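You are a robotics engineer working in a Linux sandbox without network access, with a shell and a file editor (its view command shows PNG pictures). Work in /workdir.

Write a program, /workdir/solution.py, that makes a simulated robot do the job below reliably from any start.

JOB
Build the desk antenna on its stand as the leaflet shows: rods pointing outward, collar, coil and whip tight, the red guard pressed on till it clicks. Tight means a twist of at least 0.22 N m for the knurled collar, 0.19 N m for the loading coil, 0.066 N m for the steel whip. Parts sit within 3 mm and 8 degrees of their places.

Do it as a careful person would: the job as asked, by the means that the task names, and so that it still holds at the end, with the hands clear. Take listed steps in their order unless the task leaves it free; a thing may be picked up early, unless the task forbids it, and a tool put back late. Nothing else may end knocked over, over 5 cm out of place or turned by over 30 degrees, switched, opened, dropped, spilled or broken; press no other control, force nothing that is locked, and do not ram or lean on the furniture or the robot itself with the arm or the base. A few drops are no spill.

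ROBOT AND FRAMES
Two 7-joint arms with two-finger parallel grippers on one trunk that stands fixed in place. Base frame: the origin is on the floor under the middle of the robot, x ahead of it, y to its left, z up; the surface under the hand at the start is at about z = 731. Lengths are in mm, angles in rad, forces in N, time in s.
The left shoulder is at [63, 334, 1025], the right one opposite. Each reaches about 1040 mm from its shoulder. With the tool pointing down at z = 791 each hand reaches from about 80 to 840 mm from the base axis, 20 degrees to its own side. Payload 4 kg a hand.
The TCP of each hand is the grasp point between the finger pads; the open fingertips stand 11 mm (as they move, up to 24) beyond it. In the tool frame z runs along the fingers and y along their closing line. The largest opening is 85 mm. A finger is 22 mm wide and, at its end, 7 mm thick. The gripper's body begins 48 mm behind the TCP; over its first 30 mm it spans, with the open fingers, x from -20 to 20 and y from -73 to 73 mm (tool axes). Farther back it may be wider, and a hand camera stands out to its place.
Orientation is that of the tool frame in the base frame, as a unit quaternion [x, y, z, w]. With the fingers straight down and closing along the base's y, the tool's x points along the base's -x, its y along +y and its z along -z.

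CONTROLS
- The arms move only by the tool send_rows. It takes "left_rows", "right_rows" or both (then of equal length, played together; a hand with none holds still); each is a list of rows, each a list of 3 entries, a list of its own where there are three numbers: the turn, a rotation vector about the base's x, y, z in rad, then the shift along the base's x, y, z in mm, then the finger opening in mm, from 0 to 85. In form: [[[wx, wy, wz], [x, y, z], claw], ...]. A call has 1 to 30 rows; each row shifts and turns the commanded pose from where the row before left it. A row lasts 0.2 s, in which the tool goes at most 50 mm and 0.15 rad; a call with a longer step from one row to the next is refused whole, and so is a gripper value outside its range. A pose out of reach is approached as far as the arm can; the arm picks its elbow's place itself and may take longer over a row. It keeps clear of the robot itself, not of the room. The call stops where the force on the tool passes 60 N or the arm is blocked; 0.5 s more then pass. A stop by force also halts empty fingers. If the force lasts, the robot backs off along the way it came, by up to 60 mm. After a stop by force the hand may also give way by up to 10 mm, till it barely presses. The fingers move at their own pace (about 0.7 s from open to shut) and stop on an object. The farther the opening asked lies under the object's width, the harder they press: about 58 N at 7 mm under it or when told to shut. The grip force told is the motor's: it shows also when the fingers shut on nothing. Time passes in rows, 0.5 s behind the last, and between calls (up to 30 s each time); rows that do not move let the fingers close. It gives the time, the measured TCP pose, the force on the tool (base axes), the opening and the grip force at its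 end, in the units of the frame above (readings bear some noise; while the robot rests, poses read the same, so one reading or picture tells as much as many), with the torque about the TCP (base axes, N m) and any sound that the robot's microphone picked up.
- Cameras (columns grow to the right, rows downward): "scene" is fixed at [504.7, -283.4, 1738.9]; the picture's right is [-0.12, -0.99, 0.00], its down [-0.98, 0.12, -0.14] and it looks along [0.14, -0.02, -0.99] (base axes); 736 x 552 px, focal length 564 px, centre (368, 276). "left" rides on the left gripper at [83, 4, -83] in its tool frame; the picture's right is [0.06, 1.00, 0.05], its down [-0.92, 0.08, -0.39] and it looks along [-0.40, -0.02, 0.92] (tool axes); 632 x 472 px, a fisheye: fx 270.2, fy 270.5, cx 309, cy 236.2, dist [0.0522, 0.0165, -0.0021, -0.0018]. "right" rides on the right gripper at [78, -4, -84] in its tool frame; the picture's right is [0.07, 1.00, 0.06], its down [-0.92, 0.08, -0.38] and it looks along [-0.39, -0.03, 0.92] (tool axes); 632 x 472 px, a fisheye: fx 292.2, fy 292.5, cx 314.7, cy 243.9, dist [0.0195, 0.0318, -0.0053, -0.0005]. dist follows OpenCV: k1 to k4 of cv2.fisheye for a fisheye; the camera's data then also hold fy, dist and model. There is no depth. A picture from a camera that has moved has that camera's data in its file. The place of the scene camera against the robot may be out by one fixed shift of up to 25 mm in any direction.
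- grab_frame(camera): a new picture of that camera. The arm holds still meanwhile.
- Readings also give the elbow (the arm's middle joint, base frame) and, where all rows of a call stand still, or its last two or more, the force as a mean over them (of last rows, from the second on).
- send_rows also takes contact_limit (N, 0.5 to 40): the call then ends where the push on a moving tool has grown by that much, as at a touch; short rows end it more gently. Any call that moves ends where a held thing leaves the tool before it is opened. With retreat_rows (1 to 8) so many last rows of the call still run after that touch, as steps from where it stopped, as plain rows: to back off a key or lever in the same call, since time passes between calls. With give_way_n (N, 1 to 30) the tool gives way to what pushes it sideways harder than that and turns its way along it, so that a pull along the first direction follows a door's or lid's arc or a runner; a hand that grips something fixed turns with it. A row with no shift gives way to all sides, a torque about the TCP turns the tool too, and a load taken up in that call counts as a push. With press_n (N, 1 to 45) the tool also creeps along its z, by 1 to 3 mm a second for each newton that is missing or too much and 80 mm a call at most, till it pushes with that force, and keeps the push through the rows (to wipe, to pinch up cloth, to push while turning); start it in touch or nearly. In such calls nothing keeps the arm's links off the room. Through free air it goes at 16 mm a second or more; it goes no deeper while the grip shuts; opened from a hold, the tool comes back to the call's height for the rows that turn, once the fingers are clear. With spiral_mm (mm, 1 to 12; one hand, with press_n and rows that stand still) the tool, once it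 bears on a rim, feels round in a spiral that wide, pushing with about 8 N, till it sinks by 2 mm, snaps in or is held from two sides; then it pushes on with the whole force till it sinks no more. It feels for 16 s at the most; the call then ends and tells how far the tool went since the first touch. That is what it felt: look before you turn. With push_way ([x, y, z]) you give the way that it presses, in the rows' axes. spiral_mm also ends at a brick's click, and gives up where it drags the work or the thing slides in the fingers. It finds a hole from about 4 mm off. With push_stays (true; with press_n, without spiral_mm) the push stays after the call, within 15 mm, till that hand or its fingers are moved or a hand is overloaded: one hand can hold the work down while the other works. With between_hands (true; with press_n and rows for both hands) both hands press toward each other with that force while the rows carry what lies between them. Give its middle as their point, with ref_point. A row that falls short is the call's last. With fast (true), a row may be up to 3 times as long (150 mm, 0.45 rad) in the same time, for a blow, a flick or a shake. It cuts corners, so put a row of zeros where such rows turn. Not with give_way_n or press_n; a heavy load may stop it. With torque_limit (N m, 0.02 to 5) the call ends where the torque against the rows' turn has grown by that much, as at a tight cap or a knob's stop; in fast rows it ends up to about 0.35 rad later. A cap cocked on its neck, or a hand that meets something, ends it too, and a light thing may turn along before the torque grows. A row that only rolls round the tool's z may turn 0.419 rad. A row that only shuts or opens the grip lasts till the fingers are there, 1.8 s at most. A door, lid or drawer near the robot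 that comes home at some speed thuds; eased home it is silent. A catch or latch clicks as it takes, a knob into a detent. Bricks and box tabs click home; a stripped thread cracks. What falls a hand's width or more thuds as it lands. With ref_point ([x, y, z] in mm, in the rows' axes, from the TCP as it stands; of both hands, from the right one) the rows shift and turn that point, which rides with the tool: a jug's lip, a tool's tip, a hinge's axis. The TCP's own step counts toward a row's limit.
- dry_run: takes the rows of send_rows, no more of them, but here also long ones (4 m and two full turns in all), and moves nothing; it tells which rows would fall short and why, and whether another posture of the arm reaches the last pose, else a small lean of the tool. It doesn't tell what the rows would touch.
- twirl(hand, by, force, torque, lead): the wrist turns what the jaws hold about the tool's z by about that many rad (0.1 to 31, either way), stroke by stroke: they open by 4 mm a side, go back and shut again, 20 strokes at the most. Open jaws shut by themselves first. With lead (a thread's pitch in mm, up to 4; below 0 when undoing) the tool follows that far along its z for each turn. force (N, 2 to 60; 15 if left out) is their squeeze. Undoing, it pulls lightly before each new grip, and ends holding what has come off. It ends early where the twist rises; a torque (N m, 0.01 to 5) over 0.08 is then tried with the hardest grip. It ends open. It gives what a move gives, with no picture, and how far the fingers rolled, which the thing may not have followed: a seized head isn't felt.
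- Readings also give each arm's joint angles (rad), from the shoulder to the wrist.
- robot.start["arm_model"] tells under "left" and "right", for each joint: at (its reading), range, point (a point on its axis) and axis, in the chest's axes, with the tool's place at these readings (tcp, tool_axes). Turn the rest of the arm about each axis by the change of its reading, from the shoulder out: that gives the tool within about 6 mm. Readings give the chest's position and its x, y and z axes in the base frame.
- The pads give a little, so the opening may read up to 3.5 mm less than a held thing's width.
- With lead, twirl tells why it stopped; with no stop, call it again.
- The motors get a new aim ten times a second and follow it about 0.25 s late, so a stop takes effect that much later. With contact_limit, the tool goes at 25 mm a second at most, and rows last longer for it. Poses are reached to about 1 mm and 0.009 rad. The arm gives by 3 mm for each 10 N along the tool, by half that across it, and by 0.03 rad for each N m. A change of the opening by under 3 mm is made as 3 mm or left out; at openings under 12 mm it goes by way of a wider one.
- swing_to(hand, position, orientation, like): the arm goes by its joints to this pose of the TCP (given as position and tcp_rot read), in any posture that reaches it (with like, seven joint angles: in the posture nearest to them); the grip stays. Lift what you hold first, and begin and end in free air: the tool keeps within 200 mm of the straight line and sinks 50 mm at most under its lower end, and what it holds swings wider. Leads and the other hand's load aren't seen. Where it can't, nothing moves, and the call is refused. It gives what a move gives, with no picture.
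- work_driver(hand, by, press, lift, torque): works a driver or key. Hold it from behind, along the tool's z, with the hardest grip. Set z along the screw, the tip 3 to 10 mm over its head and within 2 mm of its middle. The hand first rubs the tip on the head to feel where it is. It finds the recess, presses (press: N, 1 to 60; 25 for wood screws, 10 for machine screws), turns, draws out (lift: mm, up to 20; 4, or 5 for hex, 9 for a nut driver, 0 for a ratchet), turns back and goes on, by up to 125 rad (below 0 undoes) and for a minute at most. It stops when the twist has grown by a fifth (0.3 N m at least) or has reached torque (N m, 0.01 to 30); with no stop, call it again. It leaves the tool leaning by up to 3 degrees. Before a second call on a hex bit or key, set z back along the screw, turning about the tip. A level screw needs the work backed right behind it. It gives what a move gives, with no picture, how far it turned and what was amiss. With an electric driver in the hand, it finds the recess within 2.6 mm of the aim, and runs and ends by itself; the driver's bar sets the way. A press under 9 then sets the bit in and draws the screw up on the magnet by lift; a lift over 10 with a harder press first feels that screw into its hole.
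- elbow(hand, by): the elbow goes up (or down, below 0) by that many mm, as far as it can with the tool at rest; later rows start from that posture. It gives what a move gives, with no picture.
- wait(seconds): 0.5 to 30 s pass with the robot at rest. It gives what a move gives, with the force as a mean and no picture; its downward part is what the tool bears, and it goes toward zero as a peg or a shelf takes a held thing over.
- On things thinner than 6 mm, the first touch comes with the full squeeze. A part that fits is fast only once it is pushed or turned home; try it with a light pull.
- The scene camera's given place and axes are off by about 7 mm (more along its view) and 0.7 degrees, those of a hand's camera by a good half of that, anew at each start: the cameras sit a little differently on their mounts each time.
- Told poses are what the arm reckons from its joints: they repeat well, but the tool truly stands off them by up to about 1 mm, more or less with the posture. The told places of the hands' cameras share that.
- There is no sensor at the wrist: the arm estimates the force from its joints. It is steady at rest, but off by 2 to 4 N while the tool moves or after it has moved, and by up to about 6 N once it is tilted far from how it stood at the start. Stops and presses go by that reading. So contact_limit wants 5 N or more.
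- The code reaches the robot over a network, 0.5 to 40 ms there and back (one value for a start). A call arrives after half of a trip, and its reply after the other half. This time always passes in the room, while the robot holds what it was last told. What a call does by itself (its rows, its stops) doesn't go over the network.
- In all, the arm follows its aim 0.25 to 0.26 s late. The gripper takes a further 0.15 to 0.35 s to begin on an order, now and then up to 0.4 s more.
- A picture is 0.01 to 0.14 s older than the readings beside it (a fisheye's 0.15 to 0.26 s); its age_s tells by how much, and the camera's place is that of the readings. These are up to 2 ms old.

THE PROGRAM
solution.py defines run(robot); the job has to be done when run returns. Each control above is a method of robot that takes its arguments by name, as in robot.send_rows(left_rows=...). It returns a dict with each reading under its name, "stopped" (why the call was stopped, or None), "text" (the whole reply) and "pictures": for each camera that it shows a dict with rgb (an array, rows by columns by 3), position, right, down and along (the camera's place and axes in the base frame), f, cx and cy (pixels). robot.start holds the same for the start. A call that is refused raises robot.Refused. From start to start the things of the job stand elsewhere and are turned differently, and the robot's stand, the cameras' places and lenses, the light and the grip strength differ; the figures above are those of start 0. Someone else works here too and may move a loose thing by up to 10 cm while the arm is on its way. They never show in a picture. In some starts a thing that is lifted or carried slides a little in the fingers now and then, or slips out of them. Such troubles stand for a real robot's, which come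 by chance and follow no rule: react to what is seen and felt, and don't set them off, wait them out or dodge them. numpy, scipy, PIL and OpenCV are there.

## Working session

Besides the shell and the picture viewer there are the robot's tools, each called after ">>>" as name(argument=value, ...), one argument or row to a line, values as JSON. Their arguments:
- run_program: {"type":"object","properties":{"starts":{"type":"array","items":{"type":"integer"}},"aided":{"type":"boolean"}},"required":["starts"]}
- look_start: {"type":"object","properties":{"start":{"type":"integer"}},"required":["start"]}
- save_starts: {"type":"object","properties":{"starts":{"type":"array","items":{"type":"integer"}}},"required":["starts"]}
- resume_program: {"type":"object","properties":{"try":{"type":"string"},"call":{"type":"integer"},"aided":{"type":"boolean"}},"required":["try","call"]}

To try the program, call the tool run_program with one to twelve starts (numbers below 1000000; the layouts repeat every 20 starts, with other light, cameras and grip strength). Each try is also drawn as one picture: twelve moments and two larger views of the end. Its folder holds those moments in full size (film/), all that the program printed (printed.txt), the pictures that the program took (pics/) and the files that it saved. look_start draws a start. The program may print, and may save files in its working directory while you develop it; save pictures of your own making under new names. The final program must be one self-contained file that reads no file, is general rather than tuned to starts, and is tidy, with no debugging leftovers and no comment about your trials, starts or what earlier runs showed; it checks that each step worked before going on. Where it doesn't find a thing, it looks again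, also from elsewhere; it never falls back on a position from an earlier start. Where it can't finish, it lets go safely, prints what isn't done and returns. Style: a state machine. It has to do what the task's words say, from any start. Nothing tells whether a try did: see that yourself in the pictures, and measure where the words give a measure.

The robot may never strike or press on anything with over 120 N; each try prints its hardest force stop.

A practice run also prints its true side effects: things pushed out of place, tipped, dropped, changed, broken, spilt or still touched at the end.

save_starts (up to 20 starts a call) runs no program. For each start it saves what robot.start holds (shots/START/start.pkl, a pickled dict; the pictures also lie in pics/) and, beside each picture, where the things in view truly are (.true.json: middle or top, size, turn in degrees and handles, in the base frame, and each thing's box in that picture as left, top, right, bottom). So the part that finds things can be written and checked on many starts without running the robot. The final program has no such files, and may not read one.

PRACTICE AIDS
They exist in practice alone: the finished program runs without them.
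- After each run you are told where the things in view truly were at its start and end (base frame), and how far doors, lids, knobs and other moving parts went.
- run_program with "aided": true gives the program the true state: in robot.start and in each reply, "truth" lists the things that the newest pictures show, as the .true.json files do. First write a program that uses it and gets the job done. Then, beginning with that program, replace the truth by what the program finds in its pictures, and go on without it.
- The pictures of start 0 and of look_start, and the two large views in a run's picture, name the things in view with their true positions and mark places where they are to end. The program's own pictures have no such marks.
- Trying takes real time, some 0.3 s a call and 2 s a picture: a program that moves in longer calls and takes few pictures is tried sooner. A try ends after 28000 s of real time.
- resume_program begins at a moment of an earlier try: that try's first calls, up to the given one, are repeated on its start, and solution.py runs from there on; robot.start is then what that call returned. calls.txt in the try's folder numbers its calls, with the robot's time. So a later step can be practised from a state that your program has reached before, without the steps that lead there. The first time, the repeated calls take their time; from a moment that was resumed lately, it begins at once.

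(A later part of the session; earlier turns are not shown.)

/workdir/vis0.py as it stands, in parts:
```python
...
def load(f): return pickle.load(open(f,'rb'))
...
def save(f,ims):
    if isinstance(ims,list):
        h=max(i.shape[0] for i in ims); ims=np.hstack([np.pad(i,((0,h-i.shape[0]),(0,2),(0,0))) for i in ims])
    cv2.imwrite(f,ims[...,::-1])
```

View /workdir/v/a.png

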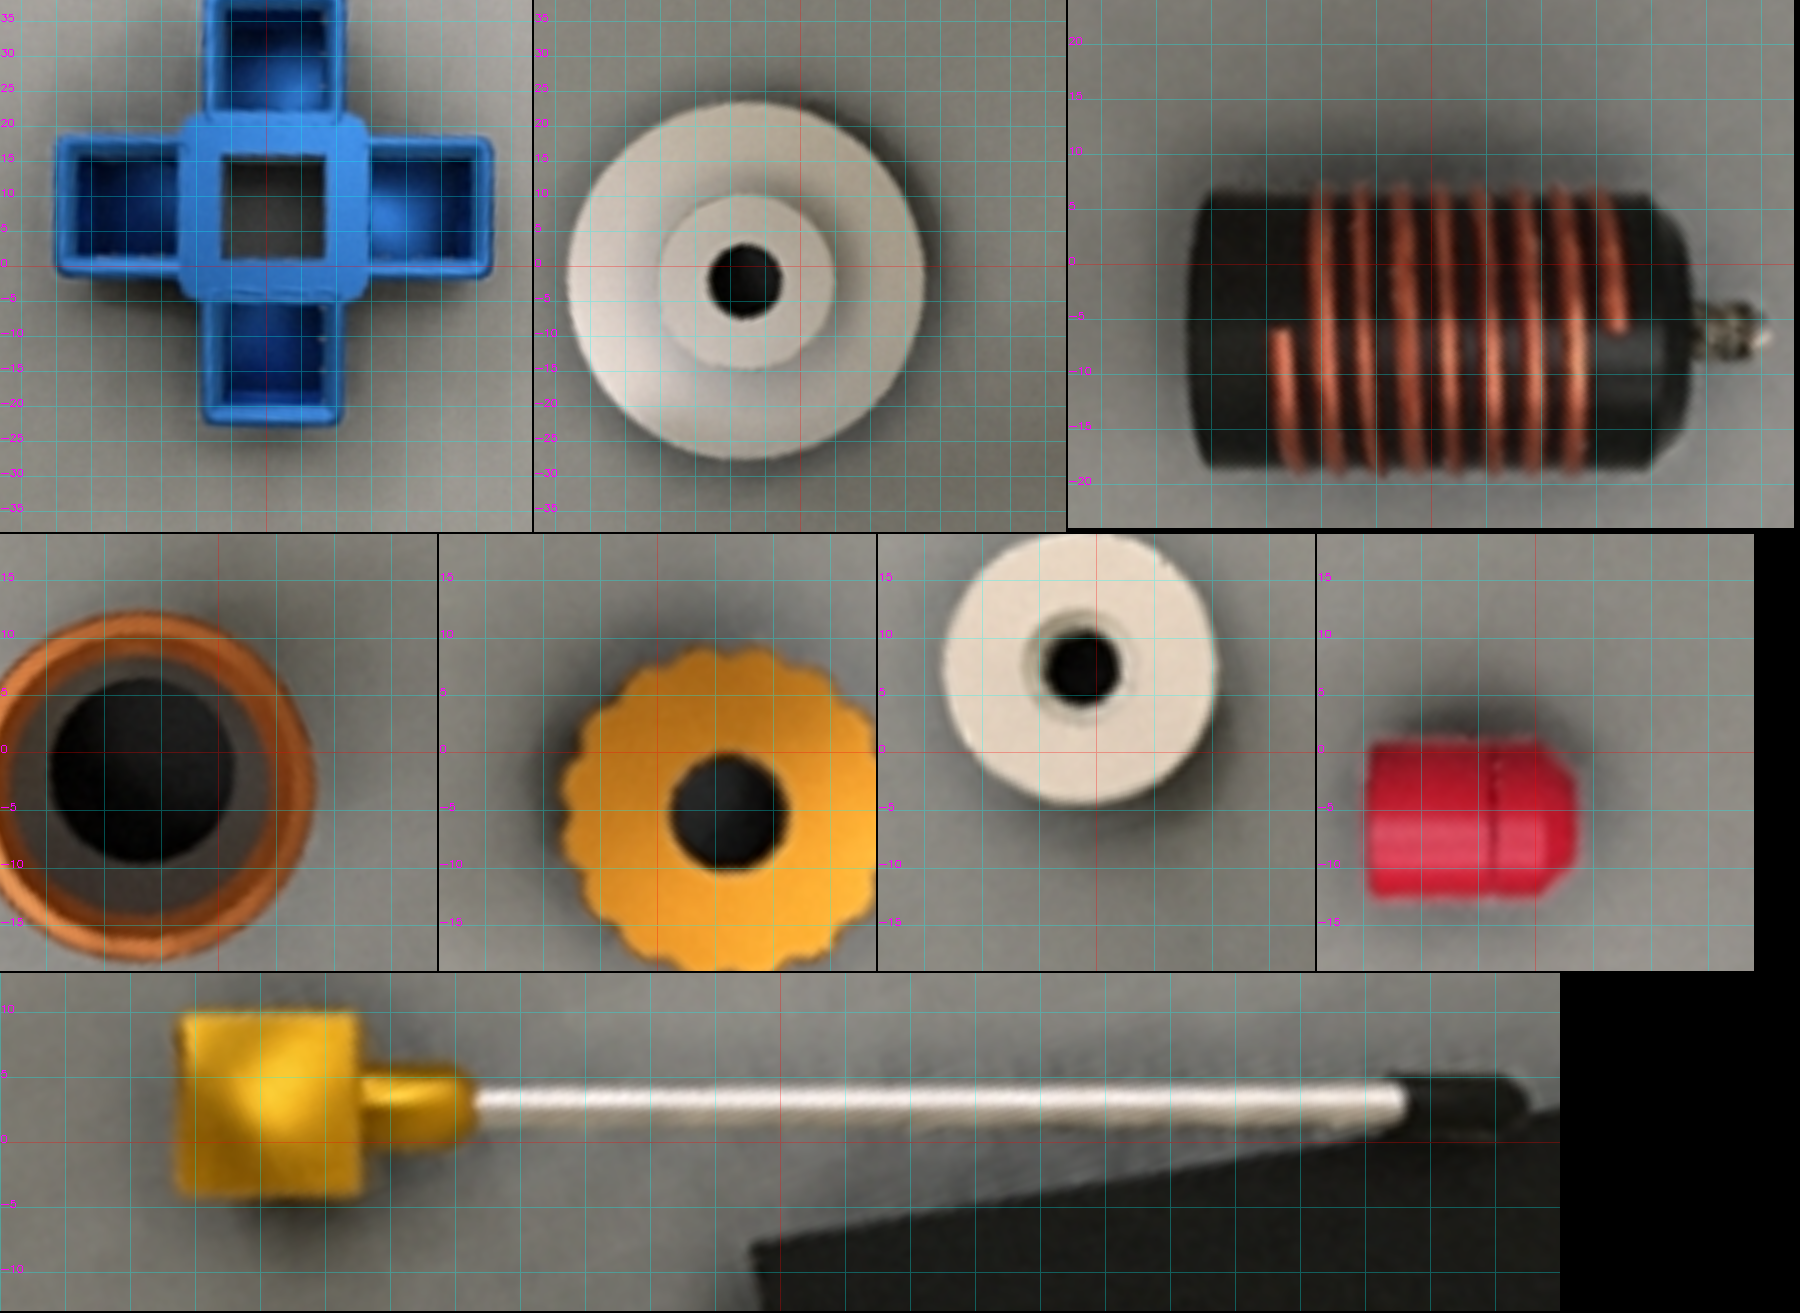

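```bash
cd /workdir && ls && cat src/a_head.py && cat src/b_shapes.py
```

```text
cal0.npy
cal10.npy
lib0.py
lib1.py
m1.py
m2.py
mont.py
pics
runs
shots
showtrue.py
solution.py
src
start0
v
vis0.py
"""Builds the desk antenna on its stand with the right arm.

Lengths are in mm, angles in rad unless a name says otherwise. The parts are found by fitting
solid models to pictures of the hand camera, whose mounting is first calibrated on the stand.
"""
import math
from dataclasses import dataclass, field, replace

import cv2
import numpy as np
from scipy import ndimage
from scipy.spatial import cKDTree
from scipy.spatial.transform import Rotation

DEG = math.pi / 180
EX, EY, EZ = np.eye(3)


# ---------------------------------------------------------------- geometry

def turn(vector):
    """Rotation matrix of a rotation vector."""
    return cv2.Rodrigues(np.asarray(vector, float))[0]


def turn_vector(matrix):
    return Rotation.from_matrix(matrix).as_rotvec()


def unit(v):
    return v / (np.linalg.norm(v, axis=-1, keepdims=True) + 1e-12)


def length(v):
    return float(np.linalg.norm(v))


def wrap(angle, period=2 * math.pi):
    return (angle + period / 2) % period - period / 2


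def level(angle):
    """Horizontal unit vector."""
    return np.array([math.cos(angle), math.sin(angle), 0.0])


def bearing(v):
    return math.atan2(v[1], v[0])


def angle_between(a, b):
    return math.atan2(length(np.cross(a, b)), float(a @ b))


def turn_onto(a, b):
    """The smallest rotation that takes direction a to direction b."""
    return turn(unit(np.cross(a, b)) * angle_between(a, b))


@dataclass(frozen=True, eq=False)
class Pose:
    p: np.ndarray
    R: np.ndarray = field(default_factory=lambda: np.eye(3))

    def __call__(self, points):
        return np.asarray(points) @ self.R.T + self.p

    def __mul__(self, other):
        return Pose(self(other.p), self.R @ other.R)

    def inverse(self):
        return Pose(-self.p @ self.R, self.R.T)

    def shifted(self, by):
        return Pose(self.p + by, self.R)

    def turned(self, matrix, about):
        return Pose(about + matrix @ (self.p - about), matrix @ self.R)


# ---------------------------------------------------------------- solid models

class Cone:
    """A cylinder or frustum along the z axis of its frame."""

    def __init__(self, z0, z1, r0, r1=None, colour=None, rims=(0, 1), frame=Pose(np.zeros(3))):
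        self.z = np.array([z0, z1], float)
        self.r = np.array([r0, r0 if r1 is None else r1], float)
        self.colour, self.rims, self.frame = colour, rims, frame
        self.slope = (self.r[1] - self.r[0]) / (z1 - z0)

    def holds(self, points, margin):
        x, y, z = np.moveaxis((points - self.frame.p) @ self.frame.R, -1, 0)
        radius = self.r[0] + self.slope * (z - self.z[0]) + margin
        return (z > self.z[0] - margin) & (z < self.z[1] + margin) & (x * x + y * y < radius ** 2)

    @staticmethod
    def ring(radius, step):
        a = np.linspace(0, 2 * math.pi, max(8, 4 * round(math.pi * radius / step / 2)), endpoint=False)
        return np.stack([np.cos(a), np.sin(a), 0 * a], 1)

    def creases(self, step):
        for end in self.rims:
            out = self.ring(self.r[end], step)
            yield self.frame(out * self.r[end] + EZ * self.z[end]), np.cross(EZ, out) @ self.frame.R.T

    def outlines(self, eye, step):
        eye = (eye - self.frame.p) @ self.frame.R
        cosine = (self.r[0] + self.slope * (eye[2] - self.z[0])) / (math.hypot(*eye[:2]) + 1e-9)
        count = int((self.z[1] - self.z[0]) / step)
        if abs(cosine) < 0.98 and count:
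            for side in (-1, 1):
                out = level(bearing(eye) + side * math.acos(cosine))
                a, b = self.frame(np.outer(self.r, out) + np.outer(self.z, EZ))
                yield a + np.outer((np.arange(count) + 0.5) / count, b - a), np.tile(unit(b - a), (count, 1))

    def skin(self, step):
        for t in np.linspace(0.05, 0.95, int((self.z[1] - self.z[0]) / step) + 2):
            z, r = self.z @ [1 - t, t], self.r @ [1 - t, t]
            out = self.ring(r, step)
            yield self.frame(out * r + EZ * z), unit(out - EZ * self.slope) @ self.frame.R.T
        for end, sign in ((0, -1), (1, 1)):
            for r in np.arange(self.r[end] - 1.2, 0, -step):
                out = self.ring(r, step)
                yield self.frame(out * r + EZ * self.z[end]), np.tile(sign * self.frame.R[:, 2], (len(out), 1))


class Box:
    def __init__(self, low, high, colour=None, sharp=True):
        self.low, self.high = np.minimum(low, high).astype(float), np.maximum(low, high).astype(float)
        self.colour, self.sharp = colour, sharp

    def holds(self, points, margin):
        return ((points > self.low - margin) & (points < self.high + margin)).all(-1)

    def ticks(self, axis, step):
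        count = max(2, int((self.high[axis] - self.low[axis]) / step))
        return np.linspace(self.low[axis] + 1.5, self.high[axis] - 1.5, count)

    def lattice(self, free, step):
        ticks = [self.ticks(i, step) if i in free else [self.low[i], self.high[i]] for i in range(3)]
        return np.stack(np.meshgrid(*ticks), -1).reshape(-1, 3)

    def creases(self, step):
        for axis in range(3 * self.sharp):
            points = self.lattice([axis], step)
            yield points, np.tile(np.eye(3)[axis], (len(points), 1))

    def outlines(self, eye, step):
        return ()

    def skin(self, step):
        for axis in range(3):
            points = self.lattice({0, 1, 2} - {axis}, step)
            yield points, np.outer(np.where(points[:, axis] > self.low[axis], 1.0, -1.0), np.eye(3)[axis])


def joined(pairs):
    pairs = list(pairs)
    return tuple(np.concatenate(column) for column in zip(*pairs))


class Shape:
    """Solids less cavities, at the nominal size."""

    def __init__(self, solids, cavities=(), step=2.0):
        self.solids, self.cavities, self.step = solids, cavities, step
        points, along = joined(pair for s in (*solids, *cavities) for pair in s.creases(step))
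        real = ~self.hollow(points, -0.3)
        self.creases = points[real], along[real]
        points, normals, colours = joined((p, n, np.full(len(p), s.colour or '', 'U8'))
                                          for s in solids for p, n in s.skin(1.5 * step))
        real = ~self.hollow(points, 0.3) & ~self.holds(points + 0.3 * normals, 0)
        self.skin, self.normals, self.colours = points[real], normals[real], colours[real]
        corners = np.vstack([self.skin, self.creases[0]])
        self.low, self.high = corners.min(0), corners.max(0)
        self.middle = (self.low + self.high) / 2
        self.radius = float(np.linalg.norm(corners - self.middle, axis=1).max())
        self.marks = np.cumsum(0.7 * 1.1 ** np.arange(40))
        self.marks = self.marks[self.marks < 2 * self.radius]

    def hollow(self, points, margin):
        inside = np.zeros(points.shape[:-1], bool)
        for cavity in self.cavities:
            inside |= cavity.holds(points, margin)
        return inside

    def holds(self, points, margin):
        return np.any([s.holds(points, margin) for s in self.solids], 0) & ~self.hollow(points, 0.01 - margin)

    def in_sight(self, points, eye):
        rays = points[:, None] + unit(eye - points)[:, None] * self.marks[:, None]
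        return ~self.holds(rays, -0.08).any(1)

    def edges(self, eye):
        """Points and directions of the edges that show from the eye."""
        points, along = joined([self.creases, *(pair for s in self.solids for pair in s.outlines(eye, self.step))])
        seen = self.in_sight(points, eye)
        return points[seen], along[seen]

    def faces(self, eye, count=80):
        """Some coloured surface points that show from the eye, with their colours."""
        chosen = np.flatnonzero(((unit(eye - self.skin) * self.normals).sum(1) > 0.45) & (self.colours != ''))
        chosen = chosen[::len(chosen) // count + 1]
        chosen = chosen[self.in_sight(self.skin[chosen], eye)]
        return self.skin[chosen], self.colours[chosen]
```

```bash
cd /workdir && cat lib1.py && cat vis0.py && cat showtrue.py && cat mont.py && cat solution.py | tail -120
```

```text
import sys
def tolog(): sys.stdout=open('log.txt','w',buffering=1)
def fine(b,p,psi,phi):
    b.move(p,psi,phi)
    for i in range(6):
        d=np.array(p)-b.pos()
        if np.hypot(*d[:2])<0.3: break
        b.shift(d*0.6)
def pick(b,P,zg,psi,phi,w,dz,safe=960,g=0):
    R=ori(psi,phi); P=np.array(P,float); T=P+[0,0,zg]-R@[0,0,dz]
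    p=b.pos(); b.move([p[0],p[1],max(p[2],safe)])
    b.move([T[0],T[1],safe],psi,phi,g=min(85,w+16))
    b.move(T+[0,0,50],psi,phi); b.pic(tag='pre')
    fine(b,T+[0,0,6],psi,phi); b.shift([0,0,-6],contact_limit=8); b.grip(g); b.say()
    h=b.rot().T@(P-b.pos()); h[1]=0
    b.pic(tag='held')
    b.shift([0,0,safe-b.pos()[2]]); return h
def over(b,P,h,psi,phi,safe=960):
    T=np.array(P,float)-ori(psi,phi)@h
    b.move([T[0],T[1],max(safe,T[2]+10)],psi,phi); fine(b,T,psi,phi); b.pic(tag='over')
def bottom(b,h): return np.round(b.pos()+b.rot()@h,1)
def brief(b):
    l=b.last; print(l['clock'],'psi',round(b.ang()[0],1),'q7',l['right_joint angles'][6],l['right_position'],'F',l['right_ft_force'],'Tz',l['right_wrist_torque'][2],'w',l['right_grip_width'],l['right_grip_force'],(l['stopped'] or '')[:90],[(k,v) for k,v in l.items() if 'sound' in k or 'heard' in k or 'reach' in k] or '')
def turn(b,a,pitch,rate=0.41,**k):
    n=int(math.ceil(abs(a)/rate)); z=b.rot()[:,2]
    rows=[[list(map(float,z*a/n)),[0,0,-pitch*a/n/6.283],float(b.g['right'])]]*n
    for i in range(0,n,30):
        b.last=b.r.send_rows(right_rows=rows[i:i+30],**k)
        if b.last['stopped']: break
def yaws(b):
    b.pic(); print('   ',[(x['name'][:4],x['yaw'],x['tilt'],x['foot_top_z'][0]) for x in b.lastpic['truth'] if x['name'][:4] in('knur','ante','load','stee','tip ')])
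def stroke(b,w,g,pitch,rate,lim):
    b.grip(w+7); turn(b,b.last['right_joint angles'][6]-2.6,0); b.grip(g); turn(b,5.2,pitch,rate,torque_limit=lim); brief(b)
import numpy as np, cv2, pickle, glob
from scipy.spatial.transform import Rotation as Rot
def load(f): return pickle.load(open(f,'rb'))
def proj(p,X,cal=None):
    R=np.array([p['right'],p['down'],p['along']]).T; c=np.array(p['position'],float)
    if cal is not None:
        c=c+R@cal[:3]; R=R@Rot.from_rotvec(cal[3:6]).as_matrix()
    v=(X-c)@R
    if 'dist' not in p: return np.stack([p['cx']+p['f']*v[...,0]/v[...,2],p['cy']+p['f']*v[...,1]/v[...,2]],-1)
    r=np.hypot(v[...,0],v[...,1])+1e-9; t=np.arctan2(r,v[...,2]); k=p['dist']; t2=t*t
    d=t*(1+t2*(k[0]+t2*(k[1]+t2*(k[2]+t2*k[3]))))/r
    return np.stack([p['cx']+p['f']*v[...,0]*d,p['cy']+p['fy']*v[...,1]*d],-1)
def rect(p,o,a,b,ra,rb,ppm,cal=None,grid=10):
    u=np.arange(ra[0],ra[1],1/ppm);v=np.arange(rb[1],rb[0],-1/ppm)
    X=np.array(o)+u[None,:,None]*np.array(a)+v[:,None,None]*np.array(b)
    m=proj(p,X,cal).astype(np.float32)
    im=cv2.remap(p['rgb'],m[...,0],m[...,1],cv2.INTER_CUBIC)
    if grid:
        ov=im.copy()
        for g in range(int(np.ceil(ra[0]/grid))*grid,int(ra[1]),grid):
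            x=int(round((g-ra[0])*ppm)); cv2.line(ov,(x,0),(x,len(v)),(0,255,255) if g else (255,0,0),1)
        for g in range(int(np.ceil(rb[0]/grid))*grid,int(rb[1]),grid):
            y=int(round((rb[1]-g)*ppm)); cv2.line(ov,(0,y),(len(u),y),(0,255,255) if g else (255,0,0),1)
        im=cv2.addWeighted(im,.7,ov,.3,0)
        for g in range(int(np.ceil(rb[0]/grid))*grid,int(rb[1]),grid):
            cv2.putText(im,str(g),(0,int((rb[1]-g)*ppm)),0,.35,(255,0,255),1)
    return im
def save(f,ims):
    if isinstance(ims,list):
        h=max(i.shape[0] for i in ims); ims=np.hstack([np.pad(i,((0,h-i.shape[0]),(0,2),(0,0))) for i in ims])
    cv2.imwrite(f,ims[...,::-1])
import json,sys,glob
for s in map(int,sys.argv[1:]):
    seen={}
    for c in ['scene','left','right']:
        for t in json.load(open(f'shots/{s}/pics/000_{c}.true.json'))['things']:
            seen[(t['name'],tuple(t['centre']))]=t
    print('--',s)
    for k in sorted(seen):
        t=seen[k]
        ex={a:b for a,b in t.items() if a not in('name','centre','size','yaw','tilt','foot_top_z','box')}
        print(' ',t['name'][:14].ljust(14),*[int(v) for v in t['centre']],'|',*[int(v) for v in t['size']],'| y',int(t['yaw']),'t',t['tilt'],'|',*[int(v) for v in t['foot_top_z']],ex or '')
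import sys
from PIL import Image, ImageDraw
# usage: mont.py out cols scale rot crop(l,t,r,b or -) files...
out,cols,sc,rot,crop=sys.argv[1],int(sys.argv[2]),float(sys.argv[3]),int(sys.argv[4]),sys.argv[5]
ims=[]
for f in sys.argv[6:]:
    im=Image.open(f).convert('RGB')
    if crop!='-': im=im.crop(tuple(map(int,crop.split(','))))
    if rot: im=im.rotate(rot,expand=True)
    im=im.resize((int(im.width*sc),int(im.height*sc)),Image.LANCZOS)
    ImageDraw.Draw(im).text((3,3),f.split('/')[-1],fill=(255,255,0))
    ims.append(im)
w=max(i.width for i in ims);h=max(i.height for i in ims)
W=Image.new('RGB',(w*cols,h*((len(ims)+cols-1)//cols)))
for i,im in enumerate(ims): W.paste(im,(w*(i%cols),h*(i//cols)))
W.save(out)
        hd=np.array([math.cos(D(psi)),math.sin(D(psi)),0])
        return psi,math.degrees(math.atan2(R[:,2]@hd,-R[2,2]))
    def rows(s,rows,h='right',**k):
        for i in range(0,len(rows),30):
            s.last=s.r.send_rows(**{h+'_rows':rows[i:i+30]},**k)
            if s.last['stopped']: break
        if s.v or s.last['stopped'] or k: s.say(h)
        return s.last
    def call(s,name,**k):
        s.last=getattr(s.r,name)(**k); print(name,k,end=' '); s.say(); return s.last
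    def say(s,h='right'):
        l=s.last
        print('t',l['clock'],l[h+'_position'],np.round(s.ang(),1),'F',l[h+'_ft_force'],'T',l[h+'_wrist_torque'],'w',l[h+'_grip_width'],l[h+'_grip_force'],(l['stopped'] or '').replace('the force on the tool changed by as much as was asked; the commanded pose now lies on the row\'s line, as far along as the tool got','CONTACT'),{k:v for k,v in l.items() if not k.startswith(('left_','right_','chest','stopped in')) and 'joints allow' not in k and k not in('text','pictures','truth','clock','stopped','arm_model')} or '')
    def moveR(s,h,p,R):
        d=np.array(p,float)-s.pos(h); w=Rot.from_matrix(R@s.rot(h).T).as_rotvec()
        n=max(1,int(math.ceil(max(np.linalg.norm(d)/45,np.linalg.norm(w)/0.14))))
        return s.rows([[list(map(float,w/n)),list(map(float,d/n)),float(s.g[h])]]*n+[[[0,0,0],[0,0,0],float(s.g[h])]]*2,h)
    def move(s,p=None,psi=None,phi=None,g=None,step=40,still=2,**k):
        if g is not None: s.g['right']=g
        g=float(s.g['right'])
        a0,f0=s.ang(); psi=a0 if psi is None else psi; phi=f0 if phi is None else phi
        d=np.zeros(3) if p is None else np.array(p,float)-s.pos()
        n=max(1,int(math.ceil(max(np.linalg.norm(d)/step,math.hypot(psi-a0,phi-f0)/7.5))))
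        R=s.rot(); rows=[]
        for i in range(1,n+1):
            Rn=ori(a0+(psi-a0)*i/n,f0+(phi-f0)*i/n)
            rows.append([list(map(float,Rot.from_matrix(Rn@R.T).as_rotvec())),list(map(float,d/n)),g]); R=Rn
        return s.rows(rows+[[[0,0,0],[0,0,0],g]]*still,**k)
    def shift(s,d,step=20,**k):
        d=np.array(d,float); n=max(1,int(math.ceil(np.linalg.norm(d)/step)))
        return s.rows([[[0,0,0],list(map(float,d/n)),float(s.g['right'])]]*n,**k)
    def hold(s,n,**k): return s.rows([[[0,0,0],[0,0,0],float(s.g['right'])]]*n,**k)
    def grip(s,g,n=1):
        s.g['right']=g
        return s.hold(n)
    def pic(s,c='right',tag=''):
        r=s.r.grab_frame(camera=c); s.lastpic=r
        pickle.dump((r['pictures'][c],{k:v for k,v in s.last.items() if k!='pictures'},r.get('truth')),open(f'p{s.n:03d}_{c}_{tag}.pkl','wb')); s.n+=1
        return r['pictures'][c]
    def truth(s,*names):
        for t in s.lastpic.get('truth') or []:
            if any(n in t['name'] for n in names): print('   TRUE',t['name'],t['centre'],t['yaw'],t['tilt'],t['foot_top_z'])
    def look(s,target,psi,phi,dist,tag=''):
        c=np.array([80,0,-84.]);a=np.array([-0.39,0,0.92])
        s.move(np.array(target,float)-ori(psi,phi)@(c+a*dist),psi,phi); return s.pic(tag=tag)
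import sys
def tolog(): sys.stdout=open('log.txt','w',buffering=1)
def fine(b,p,psi,phi):
    b.move(p,psi,phi)
    for i in range(6):
        d=np.array(p)-b.pos()
        if np.hypot(*d[:2])<0.3: break
        b.shift(d*0.6)
def pick(b,P,zg,psi,phi,w,dz,safe=960,g=0):
    R=ori(psi,phi); P=np.array(P,float); T=P+[0,0,zg]-R@[0,0,dz]
    p=b.pos(); b.move([p[0],p[1],max(p[2],safe)])
    b.move([T[0],T[1],safe],psi,phi,g=min(85,w+16))
    b.move(T+[0,0,50],psi,phi); b.pic(tag='pre')
    fine(b,T+[0,0,6],psi,phi); b.shift([0,0,-6],contact_limit=8); b.grip(g); b.say()
    h=b.rot().T@(P-b.pos()); h[1]=0
    b.pic(tag='held')
    b.shift([0,0,safe-b.pos()[2]]); return h
def over(b,P,h,psi,phi,safe=960):
    T=np.array(P,float)-ori(psi,phi)@h
    b.move([T[0],T[1],max(safe,T[2]+10)],psi,phi); fine(b,T,psi,phi); b.pic(tag='over')
def bottom(b,h): return np.round(b.pos()+b.rot()@h,1)
def brief(b):
    l=b.last; print(l['clock'],'psi',round(b.ang()[0],1),'q7',l['right_joint angles'][6],l['right_position'],'F',l['right_ft_force'],'Tz',l['right_wrist_torque'][2],'w',l['right_grip_width'],l['right_grip_force'],(l['stopped'] or '')[:90],[(k,v) for k,v in l.items() if 'sound' in k or 'heard' in k or 'reach' in k] or '')
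def turn(b,a,pitch,rate=0.41,**k):
    n=int(math.ceil(abs(a)/rate)); z=b.rot()[:,2]
    rows=[[list(map(float,z*a/n)),[0,0,-pitch*a/n/6.283],float(b.g['right'])]]*n
    for i in range(0,n,30):
        b.last=b.r.send_rows(right_rows=rows[i:i+30],**k)
        if b.last['stopped']: break
def yaws(b):
    b.pic(); print('   ',[(x['name'][:4],x['yaw'],x['tilt'],x['foot_top_z'][0]) for x in b.lastpic['truth'] if x['name'][:4] in('knur','ante','load','stee','tip ')])
def stroke(b,w,g,pitch,rate,lim):
    b.grip(w+7); turn(b,b.last['right_joint angles'][6]-2.6,0); b.grip(g); turn(b,5.2,pitch,rate,torque_limit=lim); brief(b)
def reach(p,R):
    w=p-309.5*R[:,2]-SH; return np.linalg.norm(w)
def run(robot):
    tolog(); b=Bot(robot); b.v=False; t0=time.time()
    T=robot.start['truth']; pickle.dump(T,open('truth.pkl','wb'))
    b.moveR('left',[380,420,1100],rz(D(-60))@b.rot('left'))
    p=b.pos(); b.move([p[0],p[1],1020],still=0)
    n=8; b.rows([[[0,0,math.pi/n],[0,0,0],85]]*n)
    for x,y,phi in((430,-720,0),(450,-400,0),(450,-90,0),(640,-20,23),(640,-280,23),(640,-530,23),(620,-780,23)):
        b.move([x,y,1000],0,phi,step=49,still=1); b.pic(tag='survey')
    st=[t for t in T if 'stand' in t['name']][0]; Z=st['foot_top_z'][0]; S=np.array([*st['centre'][:2],Z])
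    az=math.degrees(math.atan2(S[1]-SH[1],S[0]-SH[0])); u=np.array([math.cos(D(az)),math.sin(D(az)),0]); v=np.cross([0,0,1],u)
    C=S-u*15+[0,0,205]
    b.move(C+[0,0,30],az,0,still=0)
    for d,psi,phi in((-u*50+v*70+[0,0,20],0,0),(-u*50-v*70+[0,0,20],0,0),(0,0,0)):
        b.move(C+d,az+psi,phi); b.pic(tag='cal')
    for a in(-2.4,1.2,2.4,1.2):
        n=int(math.ceil(abs(a)/0.41)); b.rows([[list(map(float,-b.rot()[:,2]*a/n)),[0,0,0],85]]*n+[[[0,0,0],[0,0,0],85]]*2); b.pic(tag='cal')
    for psi,phi in((90,-25),(0,30),(-90,-25)):
        b.move(C-u*20,az+psi,phi); b.pic(tag='tilt')
    P=[t for t in T if t['name'] in('copper sleeve','cross hub','radial rod','clamp disc','insulator','knurled collar','loading coil','steel whip','tip guard')]
    while P:
        t=min(P,key=lambda t:np.linalg.norm(np.array(t['centre'])-b.pos())); P.remove(t)
        c=np.array(t['centre']); az=math.degrees(math.atan2(c[1]-SH[1],c[0]-SH[0]))
        if 'rod' in t['name']: c=c-30*np.array([math.cos(D(t['yaw'])),math.sin(D(t['yaw'])),0])
        W=np.array([x['centre'] for x in T if 'whip' in x['name']][0])
        best=None
        for phi in(0,15,30,40):
            for dpsi in(0,45,-45,90,-90,135,-135):
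                for hh in (160,200,260,320):
                    R=ori(az+dpsi,phi); p=c+[0,0,hh]-R@[80,0,-84]
                    if reach(p,R)>715 or reach(np.array([p[0],p[1],Z+205]),R)>725: continue
                    ok=True
                    for O,top in((S,175),(W,108)):
                        for q,r in((p,60),(p-R[:,2]*70,85),(p+R@[80,0,-95],40),(p-R[:,2]*160,85)):
                            if np.hypot(*(q-O)[:2])<r+10 and q[2]-Z-35<top: ok=False
                    cost=phi+abs(abs(dpsi)-(90 if c[0]>700 else 0))/10+hh/2
                    if ok and (best is None or cost<best[0]): best=(cost,p,az+dpsi,phi)
        if best is None: continue
        _,p,psi,phi=best
        q=b.pos(); b.move([q[0],q[1],max(q[2],Z+205)],step=49,still=0); b.move([p[0],p[1],max(p[2],Z+205)],psi,phi,step=49,still=0); b.move(p,psi,phi,step=49); b.pic(tag='close_'+t['name'].split()[-1])
    print(time.time()-t0)
```

```bash
cd /workdir && ls runs/011_start2 && head -30 lib0.py && python3 - <<'E'
from vis0 import *
import glob
fs=sorted(glob.glob('runs/011_start2/p*_survey.pkl'))
ims=[load(f)[0]['rgb'] for f in fs]
sc=pickle.load(open('shots/2/start.pkl','rb'))
print(sc.keys()); print({k:v for k,v in sc['pictures']['right'].items() if k!='rgb'})
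ims.append(cv2.resize(sc['pictures']['scene']['rgb'],(632,472)))
ims.append(sc['pictures']['right']['rgb'])
save('v/a1.png',np.vstack([np.hstack(ims[i:i+3]) for i in (0,3,6)]))
E
```

```text
calls.txt
film
film.png
log.txt
p000_right_survey.pkl
p001_right_survey.pkl
p002_right_survey.pkl
p003_right_survey.pkl
p004_right_survey.pkl
p005_right_survey.pkl
p006_right_survey.pkl
p007_right_cal.pkl
p008_right_cal.pkl
p009_right_cal.pkl
p010_right_cal.pkl
p011_right_cal.pkl
p012_right_cal.pkl
p013_right_cal.pkl
p014_right_tilt.pkl
p015_right_tilt.pkl
p016_right_tilt.pkl
p017_right_close_coil.pkl
p018_right_close_disc.pkl
p019_right_close_collar.pkl
p020_right_close_hub.pkl
p021_right_close_rod.pkl
p022_right_close_guard.pkl
p023_right_close_rod.pkl
p024_right_close_sleeve.pkl
p025_right_close_rod.pkl
p026_right_close_rod.pkl
p027_right_close_whip.pkl
p028_right_close_insulator.pkl
pics
printed.txt
solution.py
truth.pkl
import numpy as np, math, time, os, pickle
np.set_printoptions(suppress=True)
from scipy.spatial.transform import Rotation as Rot
def rz(a): return Rot.from_rotvec([0,0,a]).as_matrix()
def ry(a): return Rot.from_rotvec([0,a,0]).as_matrix()
def rx(a): return Rot.from_rotvec([a,0,0]).as_matrix()
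D=math.radians
FLIP=np.diag([1.,-1,-1])
def ori(psi,phi=0): return rz(D(psi))@ry(-D(phi))@FLIP
def tip(w): return 24-57*(1-math.sqrt(1-((w/2-6)/57)**2))
SH=np.array([61,-335,1025.])
class Bot:
    def __init__(s,robot):
        s.r=robot; s.last=robot.start; s.g={h:min(85,robot.start[h+'_grip_width']) if robot.start[h+'_grip_force']<5 else 0 for h in('left','right')}; s.n=0; s.v=True
    def pos(s,h='right'): return np.array(s.last[h+'_position'],float)
    def rot(s,h='right'): return Rot.from_quat(s.last[h+'_tcp_rot']).as_matrix()
    def ang(s):
        R=s.rot(); y=R[:,1]; psi=math.degrees(math.atan2(y[0],-y[1]))
        p=s.pos()-SH; est=math.degrees(math.atan2(p[1],p[0])+s.last['right_joint angles'][6])
        psi+=360*round((est-psi)/360)
        hd=np.array([math.cos(D(psi)),math.sin(D(psi)),0])
        return psi,math.degrees(math.atan2(R[:,2]@hd,-R[2,2]))
    def rows(s,rows,h='right',**k):
        for i in range(0,len(rows),30):
            s.last=s.r.send_rows(**{h+'_rows':rows[i:i+30]},**k)
            if s.last['stopped']: break
        if s.v or s.last['stopped'] or k: s.say(h)
        return s.last
    def call(s,name,**k):
        s.last=getattr(s.r,name)(**k); print(name,k,end=' '); s.say(); return s.last
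dict_keys(['stopped', 'text', 'clock', 'left_position', 'left_tcp_rot', 'left_ft_force', 'left_wrist_torque', 'left_grip_width', 'left_grip_force', 'left_joint angles', 'left_elbow', 'right_position', 'right_tcp_rot', 'right_ft_force', 'right_wrist_torque', 'right_grip_width', 'right_grip_force', 'right_joint angles', 'right_elbow', 'chest position', 'chest axes', 'pictures', 'arm_model'])
{'position': array([ 353.2, -469.7, 1162.7]), 'right': array([-0.0459,  0.9987, -0.0222]), 'down': array([0.9253, 0.0509, 0.3759]), 'along': array([ 0.3766, -0.0033, -0.9264]), 'f': 293.6, 'cx': 329.1, 'cy': 239.7, 'fy': 293.9, 'dist': array([ 0.0298,  0.0184, -0.0057, -0.0002]), 'model': 'fisheye', 'age_s': 0.205}
```

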